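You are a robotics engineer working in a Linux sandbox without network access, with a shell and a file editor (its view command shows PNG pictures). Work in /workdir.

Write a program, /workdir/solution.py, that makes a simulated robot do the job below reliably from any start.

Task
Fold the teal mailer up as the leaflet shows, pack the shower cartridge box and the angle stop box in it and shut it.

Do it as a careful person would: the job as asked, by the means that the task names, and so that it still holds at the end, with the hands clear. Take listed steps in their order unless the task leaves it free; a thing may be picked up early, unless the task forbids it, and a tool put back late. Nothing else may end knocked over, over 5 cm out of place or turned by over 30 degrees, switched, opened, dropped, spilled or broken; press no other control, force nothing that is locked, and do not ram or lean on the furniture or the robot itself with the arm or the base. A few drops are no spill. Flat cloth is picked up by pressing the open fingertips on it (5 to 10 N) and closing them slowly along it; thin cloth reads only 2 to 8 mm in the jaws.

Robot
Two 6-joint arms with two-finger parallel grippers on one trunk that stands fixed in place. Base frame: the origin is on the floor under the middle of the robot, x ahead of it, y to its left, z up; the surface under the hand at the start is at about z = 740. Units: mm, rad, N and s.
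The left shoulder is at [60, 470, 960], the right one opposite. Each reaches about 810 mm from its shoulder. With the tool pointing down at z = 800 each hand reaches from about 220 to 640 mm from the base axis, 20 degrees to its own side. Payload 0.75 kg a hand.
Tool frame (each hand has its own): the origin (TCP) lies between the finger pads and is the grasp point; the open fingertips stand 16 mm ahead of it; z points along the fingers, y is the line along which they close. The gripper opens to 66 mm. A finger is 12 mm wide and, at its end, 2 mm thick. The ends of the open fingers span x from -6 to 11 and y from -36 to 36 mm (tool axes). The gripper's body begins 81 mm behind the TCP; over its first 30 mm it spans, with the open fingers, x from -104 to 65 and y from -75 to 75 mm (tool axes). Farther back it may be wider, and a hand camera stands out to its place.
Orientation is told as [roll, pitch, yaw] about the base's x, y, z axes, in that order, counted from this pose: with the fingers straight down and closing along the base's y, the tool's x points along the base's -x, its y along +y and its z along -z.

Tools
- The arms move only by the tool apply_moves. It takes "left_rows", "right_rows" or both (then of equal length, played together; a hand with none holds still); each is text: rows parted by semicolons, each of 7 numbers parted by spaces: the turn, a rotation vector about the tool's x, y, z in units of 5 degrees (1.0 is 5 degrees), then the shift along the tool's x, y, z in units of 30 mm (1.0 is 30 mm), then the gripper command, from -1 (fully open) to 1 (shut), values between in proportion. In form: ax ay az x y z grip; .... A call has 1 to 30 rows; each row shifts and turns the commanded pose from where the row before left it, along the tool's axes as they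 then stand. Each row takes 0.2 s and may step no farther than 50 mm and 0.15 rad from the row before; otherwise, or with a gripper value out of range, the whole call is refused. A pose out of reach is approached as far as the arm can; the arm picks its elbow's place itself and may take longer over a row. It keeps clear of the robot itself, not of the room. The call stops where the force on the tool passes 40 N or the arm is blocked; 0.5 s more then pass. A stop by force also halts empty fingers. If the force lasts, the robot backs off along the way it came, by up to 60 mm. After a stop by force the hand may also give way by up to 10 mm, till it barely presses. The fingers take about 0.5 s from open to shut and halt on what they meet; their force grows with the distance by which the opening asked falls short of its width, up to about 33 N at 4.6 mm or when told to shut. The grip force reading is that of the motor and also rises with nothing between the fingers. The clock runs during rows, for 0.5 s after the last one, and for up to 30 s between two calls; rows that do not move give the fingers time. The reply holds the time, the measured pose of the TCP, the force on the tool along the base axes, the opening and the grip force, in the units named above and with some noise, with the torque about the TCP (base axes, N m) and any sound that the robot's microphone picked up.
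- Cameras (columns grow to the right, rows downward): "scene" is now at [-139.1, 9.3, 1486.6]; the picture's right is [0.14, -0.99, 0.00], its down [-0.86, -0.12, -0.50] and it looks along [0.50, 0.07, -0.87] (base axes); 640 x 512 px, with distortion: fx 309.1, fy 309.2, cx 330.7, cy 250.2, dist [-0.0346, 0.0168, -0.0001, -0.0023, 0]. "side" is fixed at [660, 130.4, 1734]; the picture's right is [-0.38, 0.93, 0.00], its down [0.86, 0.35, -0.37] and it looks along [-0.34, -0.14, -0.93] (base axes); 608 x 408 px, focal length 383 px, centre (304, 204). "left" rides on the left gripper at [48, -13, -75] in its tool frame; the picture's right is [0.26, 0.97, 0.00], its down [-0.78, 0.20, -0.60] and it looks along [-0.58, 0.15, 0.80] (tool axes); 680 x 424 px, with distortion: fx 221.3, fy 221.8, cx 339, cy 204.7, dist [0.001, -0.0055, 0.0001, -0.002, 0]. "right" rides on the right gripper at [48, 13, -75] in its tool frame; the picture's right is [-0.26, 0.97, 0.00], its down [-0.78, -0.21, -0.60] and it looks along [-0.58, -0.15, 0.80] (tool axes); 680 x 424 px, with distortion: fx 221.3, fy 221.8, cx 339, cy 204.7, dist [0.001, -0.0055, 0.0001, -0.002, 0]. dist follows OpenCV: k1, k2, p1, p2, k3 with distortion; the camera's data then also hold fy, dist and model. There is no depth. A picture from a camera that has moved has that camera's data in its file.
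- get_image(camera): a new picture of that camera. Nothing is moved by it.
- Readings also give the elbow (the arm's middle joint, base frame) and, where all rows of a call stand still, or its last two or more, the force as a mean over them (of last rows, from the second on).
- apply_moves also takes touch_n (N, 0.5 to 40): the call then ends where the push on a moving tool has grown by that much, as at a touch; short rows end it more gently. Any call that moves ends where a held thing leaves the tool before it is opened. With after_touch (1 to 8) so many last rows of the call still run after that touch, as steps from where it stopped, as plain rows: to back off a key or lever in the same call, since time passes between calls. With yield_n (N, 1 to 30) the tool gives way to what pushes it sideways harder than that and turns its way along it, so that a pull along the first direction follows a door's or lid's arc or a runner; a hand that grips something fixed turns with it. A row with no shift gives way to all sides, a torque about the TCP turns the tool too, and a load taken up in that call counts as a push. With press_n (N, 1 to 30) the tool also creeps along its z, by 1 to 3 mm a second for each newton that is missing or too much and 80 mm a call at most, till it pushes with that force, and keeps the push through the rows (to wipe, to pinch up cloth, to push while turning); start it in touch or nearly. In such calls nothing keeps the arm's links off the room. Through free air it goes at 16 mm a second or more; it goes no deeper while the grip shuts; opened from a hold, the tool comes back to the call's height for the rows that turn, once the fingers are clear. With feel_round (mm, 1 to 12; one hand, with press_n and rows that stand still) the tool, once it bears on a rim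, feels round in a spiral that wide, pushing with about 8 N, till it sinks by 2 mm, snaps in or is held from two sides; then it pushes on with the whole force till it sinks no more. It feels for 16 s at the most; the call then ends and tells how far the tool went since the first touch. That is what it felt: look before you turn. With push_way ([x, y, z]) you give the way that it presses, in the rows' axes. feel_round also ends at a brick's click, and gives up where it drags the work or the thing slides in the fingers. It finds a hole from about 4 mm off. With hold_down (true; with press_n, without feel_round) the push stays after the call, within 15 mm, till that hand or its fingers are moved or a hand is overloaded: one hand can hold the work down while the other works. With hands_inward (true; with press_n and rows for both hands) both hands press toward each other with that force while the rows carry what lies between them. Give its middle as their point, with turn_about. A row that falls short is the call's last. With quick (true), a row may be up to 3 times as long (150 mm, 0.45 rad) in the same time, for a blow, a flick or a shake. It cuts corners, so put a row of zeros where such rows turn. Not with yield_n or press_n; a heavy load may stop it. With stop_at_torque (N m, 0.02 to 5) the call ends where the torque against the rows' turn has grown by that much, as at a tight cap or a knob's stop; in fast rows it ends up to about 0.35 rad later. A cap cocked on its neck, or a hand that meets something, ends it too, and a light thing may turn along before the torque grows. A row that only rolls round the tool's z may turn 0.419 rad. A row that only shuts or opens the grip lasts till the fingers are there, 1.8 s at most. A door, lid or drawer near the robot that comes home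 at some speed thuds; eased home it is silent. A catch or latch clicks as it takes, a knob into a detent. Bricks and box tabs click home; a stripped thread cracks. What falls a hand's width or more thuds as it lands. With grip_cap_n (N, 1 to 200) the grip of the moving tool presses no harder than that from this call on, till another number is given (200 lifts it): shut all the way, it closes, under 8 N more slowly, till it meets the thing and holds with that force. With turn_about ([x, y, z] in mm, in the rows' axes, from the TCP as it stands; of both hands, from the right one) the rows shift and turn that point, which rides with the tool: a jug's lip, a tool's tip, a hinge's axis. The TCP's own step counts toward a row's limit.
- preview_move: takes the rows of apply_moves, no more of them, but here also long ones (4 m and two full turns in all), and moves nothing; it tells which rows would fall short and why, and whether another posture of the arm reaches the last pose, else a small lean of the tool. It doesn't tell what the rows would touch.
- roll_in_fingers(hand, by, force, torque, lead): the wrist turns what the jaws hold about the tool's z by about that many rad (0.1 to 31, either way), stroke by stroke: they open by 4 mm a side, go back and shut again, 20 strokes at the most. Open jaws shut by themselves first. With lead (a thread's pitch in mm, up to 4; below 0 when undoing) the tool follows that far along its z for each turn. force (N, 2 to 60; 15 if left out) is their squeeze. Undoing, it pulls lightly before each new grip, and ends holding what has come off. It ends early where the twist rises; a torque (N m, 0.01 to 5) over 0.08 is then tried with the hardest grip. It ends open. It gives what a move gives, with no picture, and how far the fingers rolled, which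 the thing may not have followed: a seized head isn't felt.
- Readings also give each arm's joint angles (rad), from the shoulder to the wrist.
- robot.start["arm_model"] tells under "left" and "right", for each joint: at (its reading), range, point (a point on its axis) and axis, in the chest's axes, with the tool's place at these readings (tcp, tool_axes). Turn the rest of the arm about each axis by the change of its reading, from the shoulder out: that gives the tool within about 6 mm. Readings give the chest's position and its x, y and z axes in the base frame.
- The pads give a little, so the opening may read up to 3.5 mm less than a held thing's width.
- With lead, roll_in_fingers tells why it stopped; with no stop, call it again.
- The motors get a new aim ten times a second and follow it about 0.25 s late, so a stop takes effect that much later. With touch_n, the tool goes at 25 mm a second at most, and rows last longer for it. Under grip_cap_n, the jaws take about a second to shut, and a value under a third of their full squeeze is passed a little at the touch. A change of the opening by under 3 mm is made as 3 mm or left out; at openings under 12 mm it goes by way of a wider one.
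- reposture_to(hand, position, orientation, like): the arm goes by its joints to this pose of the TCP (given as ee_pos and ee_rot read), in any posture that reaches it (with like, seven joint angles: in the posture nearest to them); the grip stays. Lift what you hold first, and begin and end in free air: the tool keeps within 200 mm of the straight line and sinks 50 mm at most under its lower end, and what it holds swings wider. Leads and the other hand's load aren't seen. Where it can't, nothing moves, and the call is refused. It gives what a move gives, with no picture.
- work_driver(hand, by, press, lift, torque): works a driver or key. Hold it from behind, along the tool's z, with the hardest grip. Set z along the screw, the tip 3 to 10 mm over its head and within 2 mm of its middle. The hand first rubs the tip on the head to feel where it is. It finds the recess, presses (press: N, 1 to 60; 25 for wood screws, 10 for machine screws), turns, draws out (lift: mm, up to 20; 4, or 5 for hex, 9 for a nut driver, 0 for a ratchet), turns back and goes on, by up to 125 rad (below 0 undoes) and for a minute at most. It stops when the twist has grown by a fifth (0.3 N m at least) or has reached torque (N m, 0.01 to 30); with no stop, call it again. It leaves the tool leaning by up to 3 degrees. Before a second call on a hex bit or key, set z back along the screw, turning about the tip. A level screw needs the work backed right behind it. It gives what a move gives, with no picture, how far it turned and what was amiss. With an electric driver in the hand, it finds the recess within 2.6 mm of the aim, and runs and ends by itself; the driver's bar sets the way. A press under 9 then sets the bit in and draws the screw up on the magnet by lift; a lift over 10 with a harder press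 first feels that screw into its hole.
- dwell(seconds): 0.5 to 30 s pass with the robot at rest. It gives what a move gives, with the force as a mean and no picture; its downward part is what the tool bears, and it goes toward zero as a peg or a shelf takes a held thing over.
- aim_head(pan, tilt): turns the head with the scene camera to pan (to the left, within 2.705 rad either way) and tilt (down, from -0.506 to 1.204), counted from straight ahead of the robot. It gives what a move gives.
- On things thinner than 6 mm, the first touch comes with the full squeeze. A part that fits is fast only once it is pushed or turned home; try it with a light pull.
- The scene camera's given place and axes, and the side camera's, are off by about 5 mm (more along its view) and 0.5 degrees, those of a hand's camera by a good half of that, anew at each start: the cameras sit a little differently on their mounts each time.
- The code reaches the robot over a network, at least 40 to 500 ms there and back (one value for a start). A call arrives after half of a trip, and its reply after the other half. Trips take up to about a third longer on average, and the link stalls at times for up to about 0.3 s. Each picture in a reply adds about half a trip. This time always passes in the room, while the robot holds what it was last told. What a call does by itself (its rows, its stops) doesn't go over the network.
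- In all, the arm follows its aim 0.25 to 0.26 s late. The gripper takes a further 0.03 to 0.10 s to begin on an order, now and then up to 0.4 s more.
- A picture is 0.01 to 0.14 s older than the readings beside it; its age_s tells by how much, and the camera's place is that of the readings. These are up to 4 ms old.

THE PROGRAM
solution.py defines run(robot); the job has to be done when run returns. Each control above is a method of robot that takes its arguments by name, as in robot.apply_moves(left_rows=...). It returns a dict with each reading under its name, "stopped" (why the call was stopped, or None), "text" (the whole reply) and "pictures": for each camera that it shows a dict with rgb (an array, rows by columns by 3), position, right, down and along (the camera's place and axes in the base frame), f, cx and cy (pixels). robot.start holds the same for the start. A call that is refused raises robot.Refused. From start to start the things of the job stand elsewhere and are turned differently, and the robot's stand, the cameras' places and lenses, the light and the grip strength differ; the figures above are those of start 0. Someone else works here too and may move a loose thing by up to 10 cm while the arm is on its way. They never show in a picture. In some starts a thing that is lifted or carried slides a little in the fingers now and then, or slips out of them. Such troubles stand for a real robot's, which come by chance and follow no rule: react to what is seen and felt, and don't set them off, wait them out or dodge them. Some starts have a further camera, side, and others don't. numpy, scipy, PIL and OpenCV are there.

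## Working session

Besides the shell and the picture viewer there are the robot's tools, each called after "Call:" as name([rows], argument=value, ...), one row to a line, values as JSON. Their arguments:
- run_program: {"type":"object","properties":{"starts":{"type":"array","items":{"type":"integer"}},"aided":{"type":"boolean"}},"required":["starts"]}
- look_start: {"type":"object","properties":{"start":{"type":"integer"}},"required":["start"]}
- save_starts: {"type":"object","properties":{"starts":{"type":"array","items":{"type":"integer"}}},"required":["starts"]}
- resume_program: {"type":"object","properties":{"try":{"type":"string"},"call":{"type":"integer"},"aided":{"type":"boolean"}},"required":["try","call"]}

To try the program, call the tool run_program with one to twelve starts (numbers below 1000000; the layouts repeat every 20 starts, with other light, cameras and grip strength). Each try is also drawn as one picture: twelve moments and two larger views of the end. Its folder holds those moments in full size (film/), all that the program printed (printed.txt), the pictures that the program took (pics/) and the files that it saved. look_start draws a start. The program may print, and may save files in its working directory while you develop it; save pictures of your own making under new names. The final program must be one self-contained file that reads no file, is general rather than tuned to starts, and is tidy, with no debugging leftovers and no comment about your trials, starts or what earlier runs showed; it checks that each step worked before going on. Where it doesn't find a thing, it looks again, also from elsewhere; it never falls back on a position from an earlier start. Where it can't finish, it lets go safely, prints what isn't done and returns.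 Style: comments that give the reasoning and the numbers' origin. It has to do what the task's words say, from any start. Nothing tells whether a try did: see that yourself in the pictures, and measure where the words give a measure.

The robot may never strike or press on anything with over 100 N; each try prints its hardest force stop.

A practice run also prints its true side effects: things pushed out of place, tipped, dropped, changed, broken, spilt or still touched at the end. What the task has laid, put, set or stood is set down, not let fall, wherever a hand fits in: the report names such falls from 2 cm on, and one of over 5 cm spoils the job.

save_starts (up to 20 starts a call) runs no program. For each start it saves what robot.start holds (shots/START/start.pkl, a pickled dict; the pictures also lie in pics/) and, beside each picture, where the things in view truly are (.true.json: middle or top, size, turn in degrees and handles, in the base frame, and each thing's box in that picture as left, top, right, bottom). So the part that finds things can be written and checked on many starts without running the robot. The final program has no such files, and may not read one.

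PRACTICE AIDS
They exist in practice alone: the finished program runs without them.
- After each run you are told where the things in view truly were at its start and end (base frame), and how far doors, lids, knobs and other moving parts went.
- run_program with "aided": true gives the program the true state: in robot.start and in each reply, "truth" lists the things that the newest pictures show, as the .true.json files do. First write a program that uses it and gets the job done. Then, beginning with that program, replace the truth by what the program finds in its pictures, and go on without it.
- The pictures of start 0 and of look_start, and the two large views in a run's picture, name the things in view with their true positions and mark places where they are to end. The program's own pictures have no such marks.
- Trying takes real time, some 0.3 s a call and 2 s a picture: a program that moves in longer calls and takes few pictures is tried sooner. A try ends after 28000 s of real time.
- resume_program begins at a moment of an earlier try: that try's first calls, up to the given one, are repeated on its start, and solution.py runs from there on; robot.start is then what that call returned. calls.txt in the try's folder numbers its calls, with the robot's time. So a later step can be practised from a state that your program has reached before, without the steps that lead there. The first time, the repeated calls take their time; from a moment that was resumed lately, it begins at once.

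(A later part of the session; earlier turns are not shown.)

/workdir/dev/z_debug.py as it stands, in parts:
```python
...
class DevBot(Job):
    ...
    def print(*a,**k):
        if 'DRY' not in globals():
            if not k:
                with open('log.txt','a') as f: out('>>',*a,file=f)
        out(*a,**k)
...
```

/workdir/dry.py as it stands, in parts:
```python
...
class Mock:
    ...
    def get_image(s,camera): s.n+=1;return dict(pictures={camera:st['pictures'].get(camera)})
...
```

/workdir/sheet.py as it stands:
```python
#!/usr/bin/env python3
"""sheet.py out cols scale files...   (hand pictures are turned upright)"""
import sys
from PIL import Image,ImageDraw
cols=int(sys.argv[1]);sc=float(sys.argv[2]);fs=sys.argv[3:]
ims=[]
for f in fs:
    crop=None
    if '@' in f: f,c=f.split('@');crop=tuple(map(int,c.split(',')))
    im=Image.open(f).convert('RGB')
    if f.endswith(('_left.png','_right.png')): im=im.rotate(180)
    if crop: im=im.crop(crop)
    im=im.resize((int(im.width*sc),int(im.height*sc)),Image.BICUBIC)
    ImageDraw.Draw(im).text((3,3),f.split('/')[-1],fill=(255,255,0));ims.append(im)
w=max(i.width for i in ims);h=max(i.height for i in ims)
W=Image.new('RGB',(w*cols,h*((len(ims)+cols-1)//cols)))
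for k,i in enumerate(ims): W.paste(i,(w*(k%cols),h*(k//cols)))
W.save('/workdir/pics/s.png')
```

View /workdir/pics/s1.png

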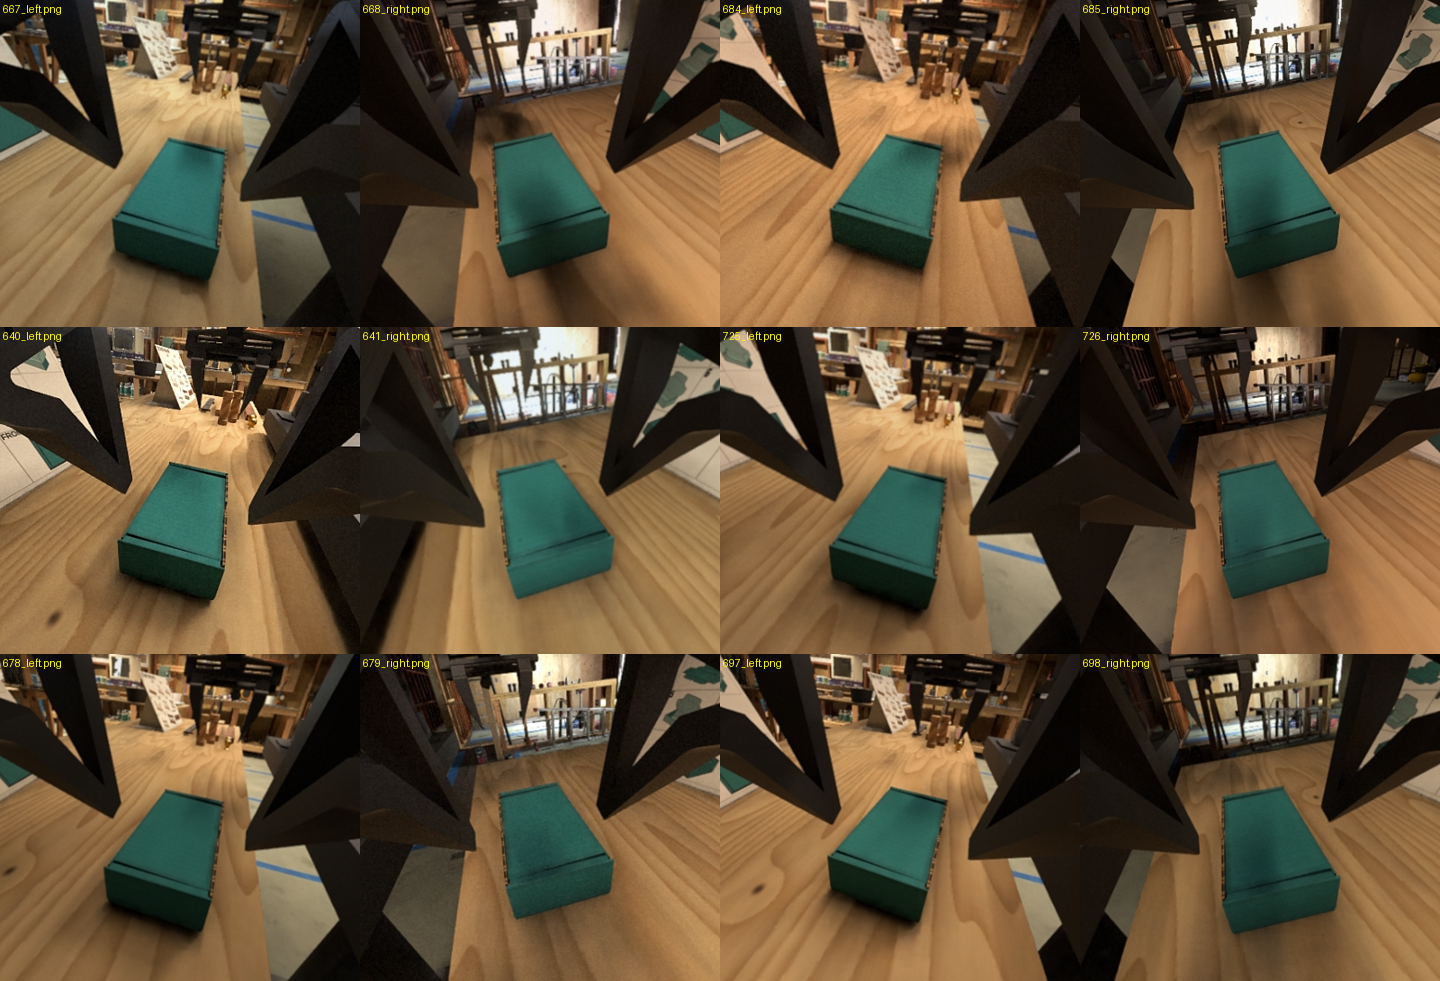

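View /workdir/pics/s2.png

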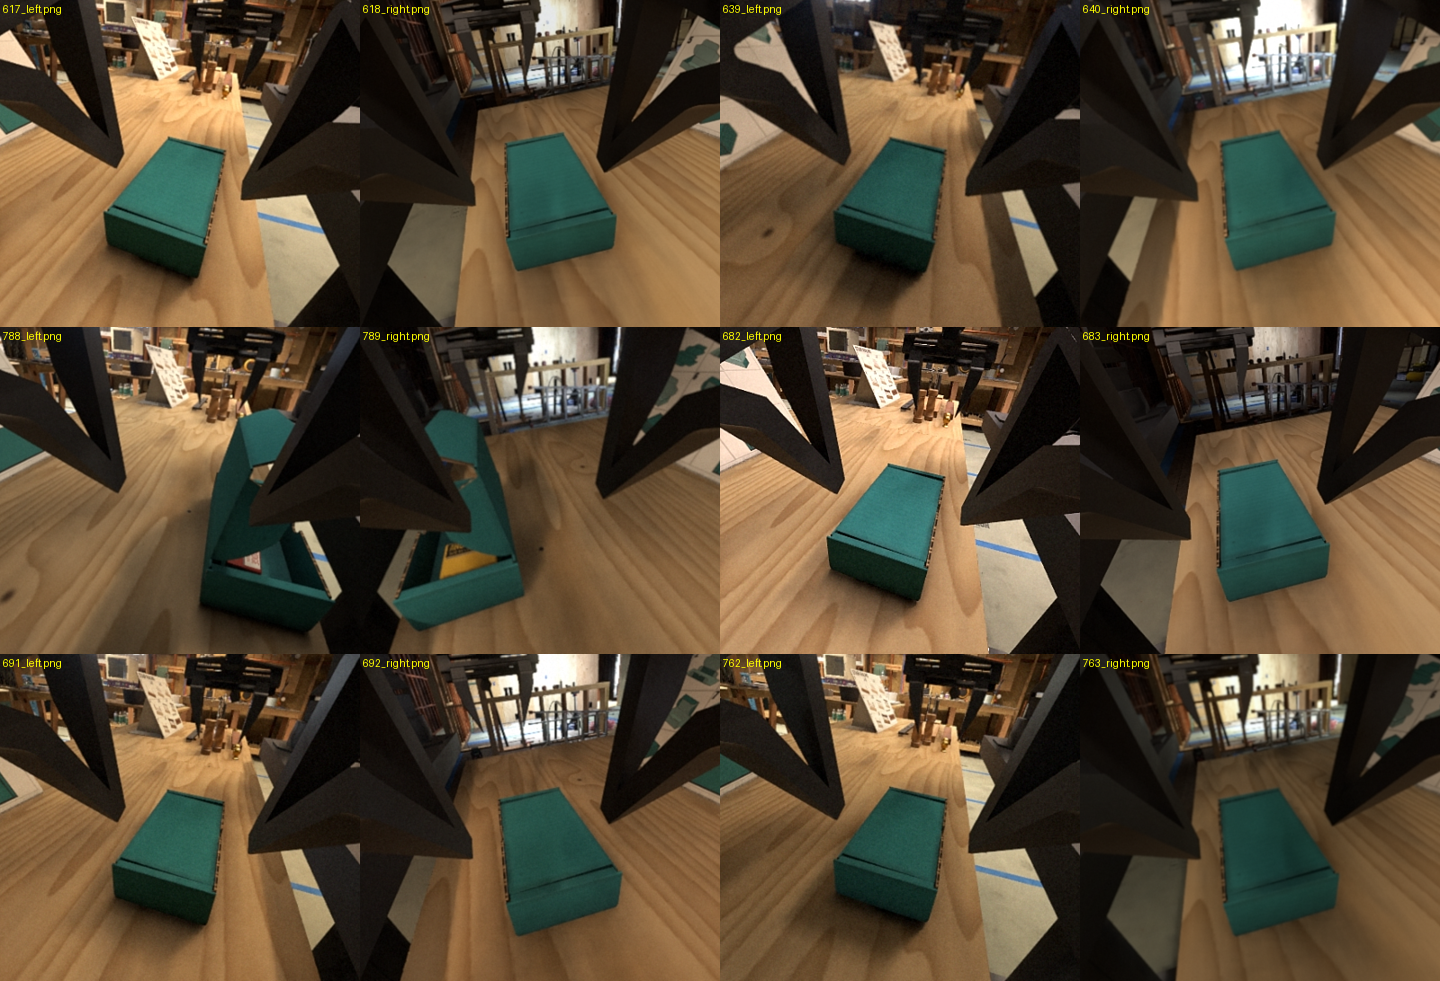

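```bash
cd /workdir && ls runs/065_start2013/pics | grep png | tail -75 | head -24 | tr '\n' ' '; echo; head -3 runs/065_start2013/calls.txt | cut -c1-200; awk '$1+0>=560 && $1+0<=625' runs/065_start2013/calls.txt | cut -c1-150; grep -n "def steady" -A24 dev/f_job.py; grep -n "def slide" -A22 dev/f_job.py; grep -n "def unpin" -A12 dev/f_job.py
```

```text
649_scene.png 650_left.png 651_right.png 653_scene.png 654_left.png 655_right.png 657_scene.png 658_left.png 659_right.png 661_scene.png 662_left.png 663_right.png 672_scene.png 673_left.png 674_right.png 676_scene.png 677_left.png 678_right.png 680_scene.png 681_left.png 682_right.png 684_scene.png 685_left.png 686_right.png 
1 3.6 s apply_moves
2 3.8 s get_image
3 9.7 s apply_moves
560 1496.3 s apply_moves
561 1497.1 s apply_moves
562 1498.3 s apply_moves
563 1499.7 s apply_moves
564 1501.0 s apply_moves
565 1504.9 s apply_moves
566 1506.3 s apply_moves
567 1508.5 s apply_moves
568 1510.8 s apply_moves
569 1512.9 s apply_moves
570 1514.9 s apply_moves
571 1515.7 s apply_moves
572 1516.8 s apply_moves
573 1517.6 s apply_moves
574 1548.2 s dwell
575 1551.3 s apply_moves
576 1552.5 s apply_moves
577 1554.7 s apply_moves
578 1561.5 s apply_moves
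579 1562.5 s apply_moves
580 1562.6 s get_image
581 1562.8 s get_image
582 1563.0 s get_image
583 1568.3 s apply_moves
584 1568.4 s get_image
585 1568.6 s get_image
586 1568.8 s get_image
587 1570.0 s apply_moves
588 1570.1 s get_image
589 1570.3 s get_image
590 1570.5 s get_image
591 1571.7 s apply_moves
592 1571.8 s get_image
593 1572.1 s get_image
594 1572.3 s get_image
595 1579.3 s apply_moves
596 1580.8 s apply_moves
597 1581.8 s apply_moves
598 1583.4 s apply_moves
599 1585.0 s apply_moves
600 1586.7 s apply_moves
601 1587.9 s apply_moves
602 1594.6 s apply_moves
603 1594.7 s get_image
604 1594.9 s get_image
605 1595.1 s get_image
606 1596.3 s apply_moves
607 1596.4 s get_image
608 1596.6 s get_image
609 1596.8 s get_image
610 1598.0 s apply_moves
611 1598.1 s get_image
612 1598.3 s get_image
613 1598.5 s get_image
614 1599.7 s apply_moves
615 1599.9 s get_image
616 1600.1 s get_image
617 1600.3 s get_image
618 1607.3 s apply_moves
619 1608.7 s apply_moves
620 1609.7 s apply_moves
621 1611.4 s apply_moves
622 1613.0 s apply_moves
623 1614.6 s apply_moves
624 1615.8 s apply_moves
625 1622.5 s apply_moves
727:    def steady(self, arm, x, push):
728-        """Hold the box down by the rim on the arm's own side, the fingers low and clear of the wing."""
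729-        X = self.sight.axes()[0] * arm.side
730-        spot = self.sight.point(arm.side * x, -11, 54)
731-        aim = spot + X * (push - 14) * 0.3  # a harder push sends the fingertips that much farther in
732-        for _ in range(4):
733-            self.touch_down({arm: (aim, self.abreast(arm, 20))}, push, 64)
734-            self.say('steady', arm)
735-            off = arm.where() - spot
736-            if abs(off @ X) < 1.9 and off[2] > -8:
737-                return
738-            aim = aim - 0.7 * np.clip(off @ X, -3, 3) * X
739-            self.unpin(arm)
740-        raise Trouble('the fingers do not find the rim')
741-
742-    def twist(self, arm, panel, point, inward, top, hold):
743-        """Grip a flap by its faces and turn it about its crease with the wrist.
744-
745-        point, inward: where the fingertips go and the way they point, on the flat blank.
746-        """
747-        sight = self.sight
748-        p, Q = sight.posed(panel, point, {panel: top / 2})
749-        held = min((frame(inward, way) for way in (EZ, -EZ)), key=lambda R: abs(arm.kin.posture(p, Q @ R)[5]))
750-
751-        def pose(angle, back=0):
307:    def slide(self):
308-        """Take the mailer to its working pose by the upright front wall."""
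309-        sight = self.sight
310-        # A side flap that stands half raised is in the way of the hand on that side.
311-        arm = min(self.arms, key=lambda arm: (sight.angle('outer' + END[arm.side]) > 30 and 'outer' + END[arm.side] not in sight.fast,
312-                                              arm.side * sight.centre()[1]))
313-        centre, spot, turn = sight.centre(), WORK_SPOT + 2 * EX, wrap(WORK_YAW - sight.yaw())
314-        p, R = self.hold_front(arm, arm.side * 25, 8)
315-        arm.fly([dict(p=centre + (spot - centre) * t + rot(EZ, turn * t) @ (p - centre), R=rot(EZ, turn * t) @ R, step=4)
316-                 for t in np.linspace(0, 1, 9)[1:]], within=2)
317-        arm.fly([dict(opening=24, n=3), dict(p=arm.p - 60 * arm.R[:, 2])])
318-        sight.expect_place(spot, WORK_YAW, 6, 4)
319-        self.say('slid')
320-
321-    def start_back(self, arm, holder, top=60):
322-        """The back wall has no free edge, so it is pinned flat and the floor is swung up from it."""
323-        sight, side = self.sight, arm.side
324-        X = sight.axes()[0]
325-        self.pin(holder, -side * 60, 72, rot(EZ, -20 * side) @ X * side, 47, 10)
326-        p, R = self.hold_front(arm, side * 52)
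327-        crease = sight.point(0, 51.5, CARD / 2)
328-
329-        def swung(angle):
417:    def unpin(self, *holders):
418-        self.fly({holder: self.way_off(holder) for holder in holders})
419-
420-    def push_ears(self, arm, holder, top=150, hold=20):
421-        """Fold one side's ears in with the open fingers side by side; in the end they wedge both ears at once."""
422-        sight, side = self.sight, arm.side
423-        X = sight.axes()[0]
424-        self.hold_flap(holder)
425-        R = self.abreast(arm, 36)
426-        arm.work_with(TIP)
427-
428-        def touch(wall, angle):
429-            way, ear = (1 if wall == 'back' else -1), wall + ' ear' + END[side]
```

```bash
cd /workdir && R=runs/065_start2013; awk '$1+0>=500 && $1+0<=562' $R/calls.txt | awk '{printf "%s:%s%s ",$1,$2,($4=="apply_moves"?"":"("$4")")}'; echo; ls $R/pics | grep png | awk -F_ '$1>520 && $1<660' | tr '\n' ' '; ls $R/film; cat $R/pics/$(ls $R/pics | grep "scene.json" | tail -1) | head -c 600
```

```text
500:1228.1 501:1229.5 502:1231.4 503:1232.6 504:1233.4 505:1234.2 506:1235.1 507:1236.6 508:1240.6 509:1244.8 510:1249.1 511:1279.7(dwell) 512:1285.0 513:1286.8 514:1289.0 515:1295.8 516:1299.2 517:1299.3(get_image) 518:1299.5(get_image) 519:1299.7(get_image) 520:1309.2 521:1310.0 522:1311.2 523:1312.7 524:1314.9 525:1316.1 526:1317.5 527:1321.7 528:1326.1 529:1330.4 530:1361.0(dwell) 531:1366.4 532:1368.4 533:1370.8 534:1377.6 535:1380.4 536:1380.6(get_image) 537:1380.8(get_image) 538:1381.0(get_image) 539:1389.0 540:1389.8 541:1391.0 542:1392.4 543:1399.1 544:1401.2 545:1402.3 546:1403.8 547:1406.2 548:1408.6 549:1411.1 550:1441.7(dwell) 551:1472.3(dwell) 552:1475.4 553:1477.5 554:1479.7 555:1486.4 556:1487.4 557:1487.5(get_image) 558:1487.7(get_image) 559:1487.9(get_image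) 560:1496.3 561:1497.1 562:1498.3 
528_right.png 530_right.png 539_scene.png 540_left.png 541_right.png 561_scene.png 562_left.png 563_right.png 581_scene.png 582_left.png 583_right.png 603_scene.png 604_left.png 605_right.png 626_scene.png 627_left.png 628_right.png 630_scene.png 631_left.png 632_right.png 634_scene.png 635_left.png 636_right.png 638_scene.png 639_left.png 640_right.png 649_scene.png 650_left.png 651_right.png 653_scene.png 654_left.png 655_right.png 657_scene.png 658_left.png 659_right.png 00_0s.png
01_216s.png
02_537s.png
03_961s.png
04_1285s.png
05_1570s.png
06_1623s.png
07_1654s.png
08_1682s.png
09_1710s.png
10_1737s.png
11_1772s.png
{"position": [-140.6, 8.1, 1485.0], "right": [0.121, -0.9927, 0.0], "down": [-0.8704, -0.1061, -0.4808], "along": [0.4773, 0.0582, -0.8768], "f": 344.4, "cx": 330.7, "cy": 250.2, "fy": 344.5, "dist": [-0.0346, 0.0168, -0.0001, -0.0023, 0], "model": "radial", "age_s": 0.026}
```

View /workdir/runs/065_start2013/film.png

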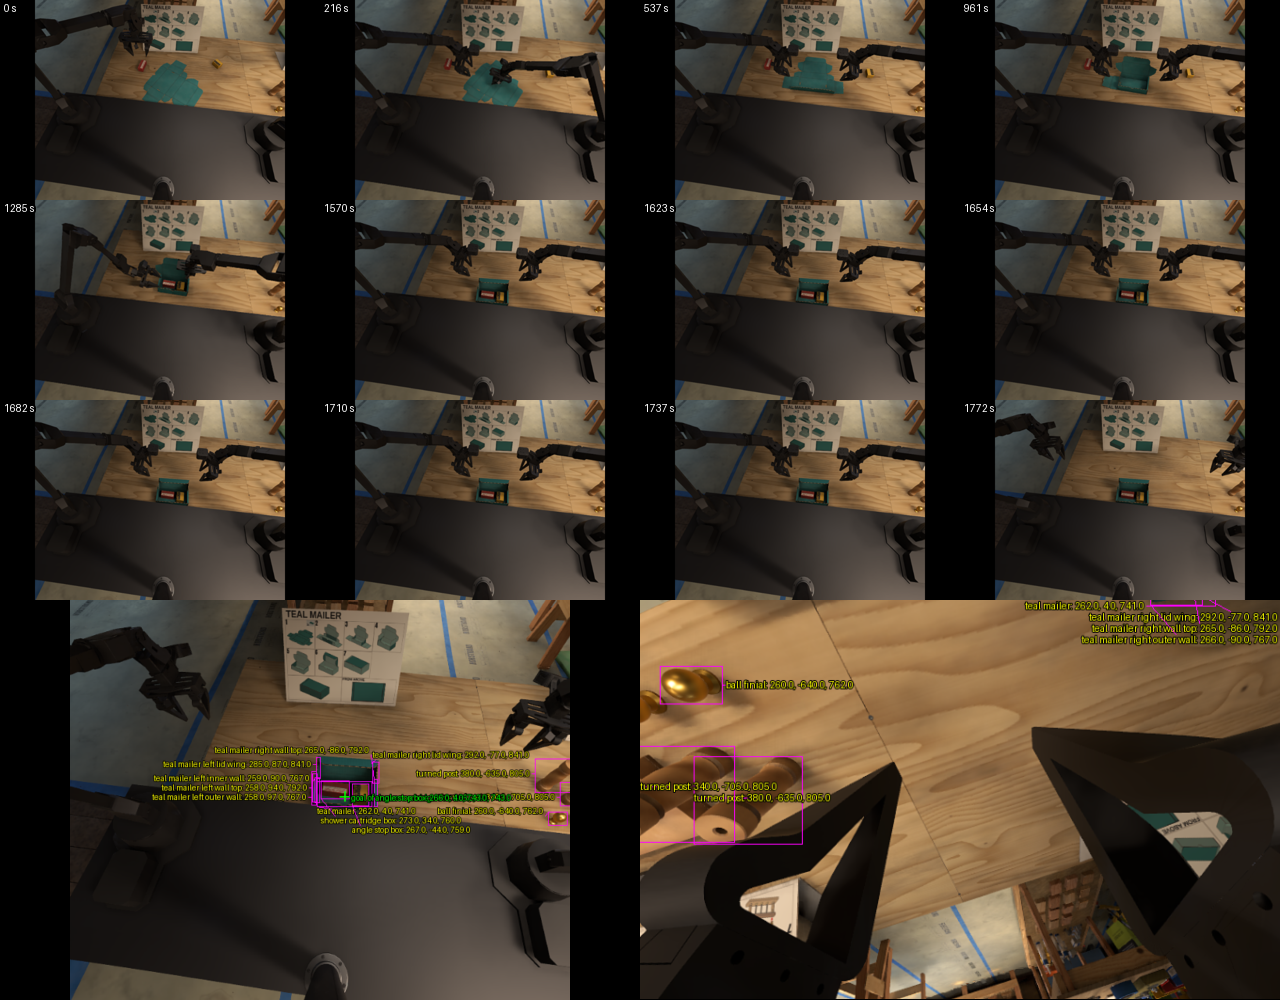

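```bash
cd /workdir && R=runs/065_start2013/pics; python3 sheet.py 3 1.0 $R/581_scene.png@180,80,500,330 $R/582_left.png@140,40,580,424 $R/583_right.png@100,40,540,424 $R/603_scene.png@180,80,500,330 $R/604_left.png@140,40,580,424 $R/605_right.png@100,40,540,424 $R/626_scene.png@180,80,500,330 $R/627_left.png@140,40,580,424 $R/628_right.png@100,40,540,424; cat mk.sh; cat dev/x22.py; cat dev/x35.py; cat dev/z_debug.py | sed -n 1,105p | cut -c1-220
```

```text
#!/bin/bash
# mk.sh dev/x.py [run call]   (x.py defines main(b))
cd /workdir; cat dev/[a-z]_*.py $1 > solution.py
if [ -n "$2" ]; then python3 - "$2" "$3" <<'PY' >> solution.py
import sys,pickle,base64
sys.path.insert(0,'/workdir')
from tools import snaps
print('SNAP=%r'%base64.b64encode(pickle.dumps(snaps(sys.argv[1])[int(sys.argv[2])])))
PY
fi
python3 -m py_compile solution.py
def main(b):
    b.fold_box();b.pack();b.shut_box();b.park(*b.arms)
def main(b):
    global WORK_SPOT,WORK_YAW
    for e in END.values(): b.sight.settle({'wing'+e:91})
    for x,y,w in ((405,20,-80),(355,0,-90),(338,-5,-90),(355,0,-90)):
        WORK_SPOT,WORK_YAW=vec(x,y,TABLE),w
        try: b.move_box()
        except Trouble as e: print(e);b.let_go()
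        WORK_SPOT,WORK_YAW=vec(355,0,TABLE),-90
        b.survey();b.note('to %d %d %d'%(x,y,w))

# ================= development only
import pickle, base64
np.set_printoptions(precision=1, suppress=True, linewidth=200)
TN={'front wall':'front','back wall':'back','lid':'lid','tuck flap':'tuck'}
for _e in ('left','right'):
    TN.update({f'{_e} front ear':f'front ear {_e}',f'{_e} back ear':f'back ear {_e}',f'{_e} lid wing':f'wing {_e}',f'{_e} outer wall':f'outer {_e}',f'{_e} wall top':f'rim {_e}',f'{_e} inner wall':f'inner {_e}'})
def short(n): return ''.join(w[0] for w in n.split()) if ' ' in n else n
class DevBot(Job):
    def __init__(s,robot):
        s.n=0;s.T={};s.last={};s.S={};s.mark=None
        if 'SNAP' in globals():
            d=pickle.loads(base64.b64decode(SNAP));s.robot=robot
            s.__dict__.update(d['bot']);s.arms=s.left,s.right=Arm.__new__(Arm),Arm.__new__(Arm);s.sight=Sight.__new__(Sight)
            s.views=[];bs=s.boxes;s.boxes=[Box.__new__(Box) for _ in bs]
            for o,v in zip(s.boxes,bs): o.__dict__.update(v)
            for o,v in zip((*s.arms,s.sight),d['parts']): o.__dict__.update(v);o.bot=s
            for a in s.arms: a.__dict__.setdefault('extra',np.zeros(3));k=Kinematics.__new__(Kinematics);k.__dict__.update(a.kin);a.kin=k
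        else: super().__init__(robot)
        s.upd(robot.start)
    def snap(s):
        bot={k:v for k,v in s.__dict__.items() if k not in('robot','arms','left','right','sight','views','boxes')}
        bot['boxes']=[b.__dict__ for b in s.boxes]
        bot['reading']={k:v for k,v in s.reading.items() if k not in('pictures','truth','arm_model')}
        parts=[{k:(v.__dict__ if k=='kin' else None if k=='load' else v) for k,v in o.__dict__.items() if k!='bot'} for o in (*s.arms,s.sight)]
        with open('state.pkl','ab') as f: pickle.dump(dict(n=s.n,bot=bot,parts=parts),f)
    def log(s,*a):
        if 'DRY' in globals(): print(*a)
        with open('log.txt','a') as f: print(*a,file=f)
    def upd(s,r):
        for t in r.get('truth') or []:
            o=s.T.get(t['name']);s.T[t['name']]=dict(t,n=s.n)
            if o and t['name'] in('teal mailer','shower cartridge box','angle stop box'):
                d=np.linalg.norm(np.subtract(o['centre'],t['centre']))
                if d>12 and not any(a.load and a.load.name==t['name'] for a in getattr(s,'arms',())): s.log('   moved',s.n,t['name'],o['centre'],t['centre'],o['yaw'],t['yaw'])
    def call(s,control,**k):
        s.n+=1;r=super().call(control,**k);s.upd(r)
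        if r.get('stopped') or 'short' in r.get('text','') or s.extra(r): s.log('!!',s.n,control,(r.get('stopped') or '')[:70],s.extra(r)[:200])
        return r
    def picture(s,camera):
        s.snap();pic=super().picture(camera)
        if 'DRY' not in globals():
            with open('v%03d_%s.pkl'%(s.n,camera),'wb') as f: pickle.dump(dict(pic,T=s.T,rgb=cv2.imencode('.png',np.ascontiguousarray(pic['rgb']))[1]),f)
        return pic
    def play(s,ways,**k):
        if 'DRY' in globals(): s.robot.bot=s
        return super().play(ways,**k)
    def extra(s,r):
        std=('time_s','left_','right_','chest','head pan','right joints','left joints','stopped in','stops so far')
        return ' | '.join(l for l in r.get('text','').split('\n') if l.strip() and not l.startswith(std)) if 'left_ee_pos' in r else ''
    def tang(s,name): return s.truth().get(name,0)
    def truth(s): return {TN[k[12:]]:t['now'] for k,t in s.T.items() if k[12:] in TN}
    def tr(s,full=False):
        cur={short(k):round(v) for k,v in s.truth().items()};m=s.T.get('teal mailer');o=[]
        if m: cur['M']=(*m['centre'],m['yaw'],m['tilt'])
        for k,v in cur.items():
            if (full and v!=0) or s.last.get(k,0)!=v: o.append(f'{k}={v:.0f}' if k!='M' else 'M=(%.0f %.0f %.0f y%.0f t%.0f)'%v)
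        s.last=cur;return ' '.join(o)
    def say(s,tag,*arms):
        Q=s.sight.axes();o=f'#{s.n} {tag}'
        for a in arms:
            p=a.where();o+=f" {a.hand[0]}{Q@(p-s.sight.centre())} e{Q@(p-a.p)} F{np.round(Q@a.felt()).astype(int)}"+(' w%.1f'%a.gap() if 1<a.gap()<64 else '')
        s.log(o,s.tr());s.snap()
    def debug_fit(s,views,x,hits,share):
        m=s.T.get('teal mailer');t=s.truth();o=''
        if m: o='d(%.1f %.1f %.1f)'%(x[30]-m['centre'][0],x[31]-m['centre'][1],wrap(x[32]-m['yaw']))
        o+=''.join(f' {short(k)}={x[32+INDEX[k]]:.0f}/{v:.0f}' for k,v in t.items() if abs(x[32+INDEX[k]]-v)>2.5)
        if s.S.get('verbose',1) or share<.6: s.log(f"   see#{s.n} {''.join(v.camera[0] for v in views)} {hits} {share:.2f} {o}")
        for v in views if share<.75 else ():
            off,J,_,uv,_=s.sight.match(v,x,3);im=v.rgb.copy();im[v.usable<.5]//=2
            for p,e in zip(uv,off): cv2.circle(im,tuple(np.round(p).astype(int)),0 if v.camera=='scene' else 1,(255,255,0) if abs(e)<1.5 else (255,0,0),-1)
            if share<.75: cv2.imwrite('o%03d_%s.jpg'%(s.n,v.camera),im[::-1,::-1,::-1] if v.camera!='scene' else im[...,::-1])
    def say_box(s,tag,b):
        t=s.T.get(b.name)
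        if t: s.log(f"   {tag}#{s.n} {b.name[:6]} fit {b.misfit:.2f} d{b.p-t['centre']} yaw {wrap(np.degrees(np.arctan2(b.R[1,0],b.R[0,0]))-t['yaw'],180):.1f} tilt {np.degrees(np.arccos(min(1,abs(b.R[2,2])))):.0f}/{t['ti
    def packed(s,b):
        r=super().packed(b);t=s.T.get(b.name)
        if t: s.log('   packed',r,np.round(getattr(b,'inside',0),2),s.sight.axes()@(t['centre']-vec(*s.T['teal mailer']['centre'][:2],TABLE)),'yaw %.0f'%wrap(t['yaw']-s.sight.yaw(),180),'tilt',t['tilt'])
        return r
    def note(s,what):
        s.snap();cur=s.tr(True).split(' M=');prev=s.S.get('prev',[]);s.S['prev']=cur[0].split()
        o=f"#{s.n} {what}: "+' '.join(c for c in cur[0].split() if c not in prev)+' '+cur[-1]
        s.log('==',o)
        if 'DRY' not in globals() and not s.S.get('loud'): s.S.setdefault('notes',[]).append(o)
def run(robot):
    b=DevBot(robot)
    global print
    out=print
    def print(*a,**k):
        if 'DRY' not in globals():
            if not k:
                with open('log.txt','a') as f: out('>>',*a,file=f)
        out(*a,**k)
    try: main(b)
    except Trouble as e:
        import traceback;print('TROUBLE',e,[f.name+':%d'%f.lineno for f in traceback.extract_tb(e.__traceback__)][2:])
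    finally: b.snap();print(*b.S.get('notes',[])[-2:],sep='\n');print('END',b.n,b.tr(True))
_solve=Arm.solve
def solve(self,p,R,near):
    try: return _solve(self,p,R,near)
    except OutOfReach as e:
        import traceback
        q,left=self.kin.inverse(p-R@self.tip,R,near+self.offsets)
        self.bot.log('   reach',[f.name+':%d'%f.lineno for f in traceback.extract_stack()][-7:-2],np.round(q-self.offsets,2).tolist(),'left %.1f'%left);raise
Arm.solve=solve
```

View /workdir/pics/s.png

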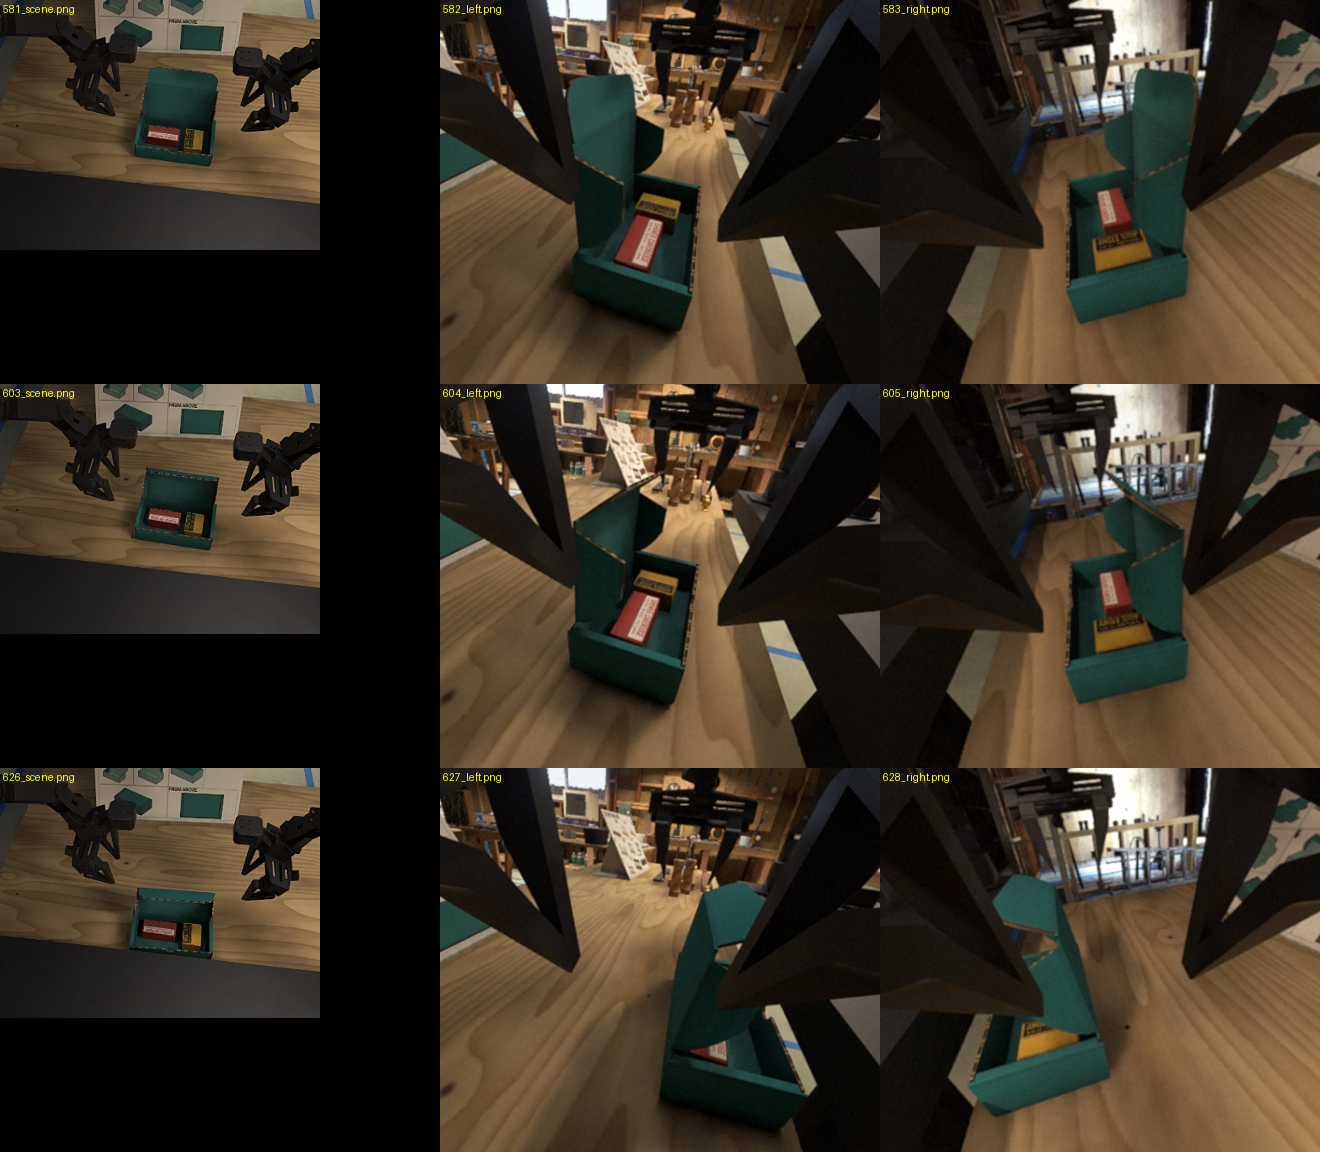

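```bash
cd /workdir && cat > solution.py <<'EOF'
def run(robot):
    s=robot.start
    for k in ('left_ee_pos','left_ft_force','left_opening','right_ee_pos','right_ee_rot','right_ft_force','right_opening'): print(k,s.get(k))
    T={}
    for c in ('scene','left','right'):
        for t in robot.get_image(camera=c).get('truth') or []: T[t['name']]=t
    for n,t in T.items():
        if 'mailer' in n: print(n,t.get('centre'),t.get('now'),t.get('yaw'),t.get('tilt'))
EOF
```

```text
(no output)
```

Call:
resume_program(try="065_start2013", call=567, aided=true)

```text
start 2013: the program ran to its end; ended at 1509 s after 3 calls; force stops 0; side effects: return box lid is still touched; picture: runs/066_start2013/film.png
truly, at the start (base frame, mm): teal mailer middle [390.0, 57.0, 741.0], turned 153.0 degrees; shower cartridge box middle [488.0, 237.0, 757.0], turned 171.0 degrees; teal mailer inside top [388.0, 53.0, 743.0], turned 153.0 degrees; angle stop box middle [576.0, -293.0, 756.0], turned 42.0 degrees; turned post middle [340.0, -705.0, 805.0], turned -90.0 degrees; turned post middle [380.0, -635.0, 805.0], turned -90.0 degrees; teal mailer right front ear middle [325.0, 176.0, 741.0], turned to -0.0 degrees (shut 90.0, open 0.0); teal mailer front wall middle [425.0, 125.0, 741.0], turned to 0.0 degrees (shut 90.0, open 0.0); teal mailer right outer wall middle [285.0, 112.0, 741.0], turned to -0.0 degrees (shut 90.0, open 0.0); teal mailer right wall top middle [259.0, 125.0, 741.0], turned to -0.0 degrees (shut 90.0, open 0.0); teal mailer right inner wall middle [234.0, 138.0, 741.0], turned to 0.0 degrees (shut 90.0, open 0.0); ball finial middle [260.0, -640.0, 762.0], turned -90.0 degrees; teal mailer right back ear middle [256.0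, 42.0, 741.0], turned to 0.0 degrees (shut 90.0, open 0.0); teal mailer left front ear middle [524.0, 72.0, 741.0], turned to -0.0 degrees (shut 90.0, open 0.0); teal mailer back wall middle [355.0, -12.0, 741.0], turned to -0.0 degrees (shut 90.0, open 0.0); teal mailer left outer wall middle [496.0, 2.0, 741.0], turned to -0.0 degrees (shut 90.0, open 0.0)
truly, at the end (base frame, mm): teal mailer middle [326.0, 3.0, 742.0], turned -90.0 degrees; shower cartridge box middle [333.0, 33.0, 760.0], turned 89.0 degrees; teal mailer inside top [330.0, 3.0, 743.0], turned -90.0 degrees; angle stop box middle [327.0, -44.0, 759.0], turned 0.0 degrees; teal mailer right outer wall middle [326.0, -91.0, 767.0], turned to 89.5 degrees (shut 90.0, open 0.0); teal mailer right wall top middle [326.0, -87.0, 792.0], turned to 94.7 degrees (shut 90.0, open 0.0); teal mailer right inner wall middle [326.0, -84.0, 767.0], turned to 84.5 degrees (shut 90.0, open 0.0); teal mailer tuck flap middle [336.0, 3.0, 901.0], turned to 50.0 degrees (shut 90.0, open 0.0); teal mailer right front ear middle [296.0, -87.0, 766.0], turned to 89.4 degrees (shut 90.0, open 0.0); teal mailer lid middle [366.0, 3.0, 841.0], turned to 10.1 degrees (shut 90.0, open 0.0); teal mailer right back ear middle [354.0, -87.0, 765.0], turned to 89.4 degrees (shut 90.0, open 0.0); teal mailer right lid wing middle [348.0, -79.0, 839.0], turned to 90.7 degrees (shut 90.0, open 0.0); teal mailer left lid wing middle [348.0, 85.0, 839.0], turned to 88.4 degrees (shut 90.0, open 0.0); teal mailer back wall middle [377.0, 3.0, 767.0], turned to 91.5 degrees (shut 90.0, open 0.0); teal mailer front wall middle [274.0, 3.0, 767.0], turned to 89.5 degrees (shut 90.0, open 0.0); teal mailer left wall top middle [326.0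, 93.0, 792.0], turned to 94.8 degrees (shut 90.0, open 0.0)
truly, parts that move: teal mailer right front ear turns from 90 (shut) to 0 (open) degrees: -0 at the start, -2.2 to 147.2 on the way, 89.4 at the end; teal mailer front wall turns from 90 (shut) to 0 (open) degrees: 0 at the start, 0 to 135.5 on the way, 89.5 at the end; teal mailer right outer wall turns from 90 (shut) to 0 (open) degrees: -0 at the start, -0.1 to 94 on the way, 89.5 at the end; teal mailer right wall top turns from 90 (shut) to 0 (open) degrees: -0 at the start, -0 to 98.4 on the way, 94.7 at the end; teal mailer right inner wall turns from 90 (shut) to 0 (open) degrees: 0 at the start, 0 to 107.2 on the way, 84.5 at the end; teal mailer right back ear turns from 90 (shut) to 0 (open) degrees: 0 at the start, -1.8 to 144.3 on the way, 89.4 at the end; teal mailer left front ear turns from 90 (shut) to 0 (open) degrees: -0 at the start, -2.2 to 154.5 on the way, 89.4 at the end; teal mailer back wall turns from 90 (shut) to 0 (open) degrees: -0 at the start, -0 to 91.5 on the way, 91.5 at the end
left_ee_pos [369.8, 8.1, 881.4]
left_ft_force [6.9, -5.6, 1.1]
left_opening 0.0
right_ee_pos [294.2, -105.6, 772.8]
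right_ee_rot [0.059, -1.098, 1.551]
right_ft_force [0.7, -0.2, 1.1]
right_opening 65.8
teal mailer [326.0, 3.0, 742.0] None -90.0 0
teal mailer inside None None -90.0 None
teal mailer right outer wall [326.0, -91.0, 767.0] 89.5 None None
teal mailer right wall top [326.0, -87.0, 792.0] 94.7 None None
teal mailer right inner wall [326.0, -84.0, 767.0] 84.5 None None
teal mailer tuck flap [336.0, 3.0, 901.0] 50.0 None None
teal mailer right front ear [296.0, -87.0, 766.0] 89.4 None None
teal mailer lid [366.0, 3.0, 841.0] 10.1 None None
teal mailer right back ear [354.0, -87.0, 765.0] 89.4 None None
teal mailer right lid wing [348.0, -79.0, 839.0] 90.7 None None
teal mailer left lid wing [348.0, 85.0, 839.0] 88.4 None None
teal mailer back wall [377.0, 3.0, 767.0] 91.5 None None
teal mailer front wall [274.0, 3.0, 767.0] 89.5 None None
teal mailer left wall top [326.0, 93.0, 792.0] 94.8 None None
```

```bash
cd /workdir && cp old/final_065.py solution.py; ls runs | tail -2; ls runs/$(ls runs | tail -1)/pics | tail
```

```text
065_start2018
066_start2013
627_scene.json
627_scene.png
628_left.json
628_left.png
629_right.json
629_right.png
```

```bash
cd /workdir && cmp solution.py old/final_065.py && R=runs/066_start2013/pics; python3 sheet.py 2 1.0 $R/628_left.png $R/629_right.png $R/627_scene.png@160,60,520,330; grep -n "def unpin" -B14 dev/f_job.py; grep -h "steady" runs/064_*/log.txt | cut -c1-110 | tail -42
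```

```text
403-        self.hold(hold)
404-        self.say('held', arm)
405-        rest = top - spring(top)
406-        self.sweep(arm, holder, [dict(touch(angle), force=0 * EZ) for angle in np.linspace(top, rest - 10, 9)])
407-        self.lift_off(arm, by=70)
408-        self.unpin(holder)
409-        sight.expect('front', rest, 5)
410-        self.say('front')
411-
412-    def way_off(self, holder):
413-        """Unload, lift a little, and back out along the fingers, under any flap that hangs over them."""
414-        lifted = holder.p + 7 * EZ
415-        return [dict(n=2), dict(p=lifted, step=4), dict(p=lifted - 100 * holder.R[:, 2])]
416-
417:    def unpin(self, *holders):
#642 steady r[ 93.2 -11.1  53. ] e[ 1.6 -0.1 -1. ] F[ 0  2 20] 
#647 steady r[ 87.4 -13.8  54. ] e[-2.2 -2.8  0. ] F[-2 -2 25] 
#651 steady r[ 92.2 -10.3  53. ] e[ 0.5  0.7 -1. ] F[ 0  0 22] ber=90 fer=90 M=(346 -10 741 y-88 t0)
#672 steady r[ 93.3 -10.1  53. ] e[ 0.5  0.9 -1. ] F[ 0  2 26] ber=90 fer=90
#676 steady r[ 88.9 -13.4  54.3] e[-1.9 -2.4  0.3] F[-3  2 24] ber=89 fer=89
#685 steady l[-83.9 -13.   53. ] e[ 1.1 -2.  -1. ] F[ 3  2 16] ol=89 M=(352 3 742 y-89 t0)
#704 steady r[ 84.3 -11.9  52.7] e[-0.7 -0.9 -1.3] F[-2  2 17] ir=84
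#725 steady r[ 84.5 -11.2  52.6] e[-0.5 -0.2 -1.4] F[-2  2 16] M=(351 3 741 y-89 t0)
#745 steady r[ 91.8 -11.2  52.1] e[ 0.2 -0.2 -1.9] F[ 0  2 21] fer=90 ber=90 lid=0 M=(353 2 741 y-90 t0)
#765 steady r[105.1 -25.5  21.1] e[ 12.3 -14.5 -32.9] F[0 1 2] M=(352 4 741 y-89 t0)
#769 steady r[ 90.9 -13.1  52.1] e[ 0.2 -2.1 -1.9] F[ 0  0 25] 
#508 steady l[-85.  -12.   53.3] e[-0.  -1.  -0.7] F[ 0  2 17] bel=90 fel=90
#528 steady r[ 83.7 -11.6  52.9] e[-1.3 -0.6 -1.1] F[ 1  0 17] ber=90 or=90 rr=94 ir=85 fer=90
#549 steady r[ 85.2 -11.3  53.2] e[ 0.2 -0.3 -0.8] F[ 0  0 15] ber=90 rr=95 ir=84 fer=90
#570 steady r[ 92.3 -10.4  52.5] e[ 0.7  0.6 -1.5] F[ 0  2 20] ber=90 rr=94 ir=85 fer=90 M=(351 3 741 y-91 t0)
#575 steady r[ 89.3 -11.2  53.7] e[-0.9 -0.2 -0.3] F[-2  0 22] ber=89 rr=95 ir=84 fer=89
#600 steady r[ 94.3 -12.8  51.8] e[ 1.5 -1.8 -2.2] F[ 2 -1 25] M=(351 3 741 y-91 t0)
#605 steady r[ 88.2 -12.2  53.5] e[-2.5 -1.2 -0.5] F[-1 -1 27] 
#610 steady r[ 93.2 -13.9  52.2] e[ 0.9 -2.9 -1.8] F[ 0  0 22] 
#616 steady r[ 89.2 -11.1  53.8] e[-1.1 -0.1 -0.2] F[-2  0 26] 
#513 steady l[-86.1 -10.5  53.1] e[-1.1  0.5 -0.9] F[ 2  4 17] 
#534 steady r[ 85.9 -11.9  53.3] e[ 0.9 -0.9 -0.7] F[-5  2 14] ir=84 rr=95
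#554 steady r[ 85.7 -11.2  53.4] e[ 0.7 -0.2 -0.6] F[-6  1 17] or=89
#580 steady r[ 92.6 -11.7  52.8] e[ 1.  -0.7 -1.2] F[ 0  1 23] ber=90 ir=85 rr=94 fer=90 M=(348 -6 741 y-96 t0
#586 steady r[ 89.8 -13.9  54. ] e[-0.3 -2.9  0. ] F[-3  3 21] ber=89 or=89 fer=89 M=(348 -6 742 y-96 t0)
#607 steady r[105.5 -28.   24.4] e[ 12.7 -17.  -29.6] F[-1  1  1] 
#613 steady r[ 92.4 -12.   52.2] e[ 1.7 -1.  -1.8] F[-2  3 25] or=89 M=(339 0 742 y-88 t0)
#619 steady r[ 89.4 -10.6  52.5] e[ 0.1  0.4 -1.5] F[-2  2 26] ber=90 ir=85 rr=94 or=90 fer=90 M=(339 0 741 y-
#628 steady l[-84.2 -13.2  52.9] e[ 0.8 -2.2 -1.1] F[ 2  1 15] M=(347 -9 741 y-88 t0)
#648 steady r[ 84.4 -13.2  51.9] e[-0.6 -2.2 -2.1] F[-4  1 16] rr=95 ir=84
#669 steady r[ 84.  -11.8  51.9] e[-1.  -0.8 -2.1] F[-3  2 16] or=89
#689 steady r[ 92.1 -14.   51.5] e[ 0.5 -3.  -2.5] F[ 0 -1 22] lid=1 M=(346 -12 741 y-88 t0)
#711 steady r[104.  -23.4  24.7] e[ 11.2 -12.4 -29.3] F[-1  1  0] 
#717 steady r[ 91.6 -12.9  50.5] e[ 0.9 -1.9 -3.5] F[-1  1 22] or=89 M=(347 -9 741 y-88 t0)
#515 steady l[-84.1 -12.4  52.3] e[ 0.9 -1.4 -1.7] F[ 3  3 16] ol=89 rl=95 il=84
#536 steady r[ 84.3 -11.1  53.9] e[-0.7 -0.1 -0.1] F[-3  0 18] rr=95 ir=84
#555 steady r[ 84.6 -11.5  54.2] e[-0.4 -0.5  0.2] F[-4  2 14] or=89
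#578 steady r[ 91.6 -10.3  53.6] e[ 0.   0.7 -0.4] F[-1  2 22] fer=90 rr=94 ir=85 ber=90 M=(347 -1 741 y-93 t0
#602 steady r[106.  -21.5  22.7] e[ 13.2 -10.5 -31.3] F[-1  1  1] 
#607 steady r[105.7 -21.9  23.8] e[ 15.  -10.9 -30.2] F[-1  1  0] 
#611 steady r[ 87.4 -13.5  53.9] e[-1.2 -2.5 -0.1] F[-1  1 23] rr=95 ir=84
#615 steady r[ 90.3 -11.4  53.4] e[-0.4 -0.4 -0.6] F[ 2  0 32] fer=90 rr=94 ir=85 ber=90
```

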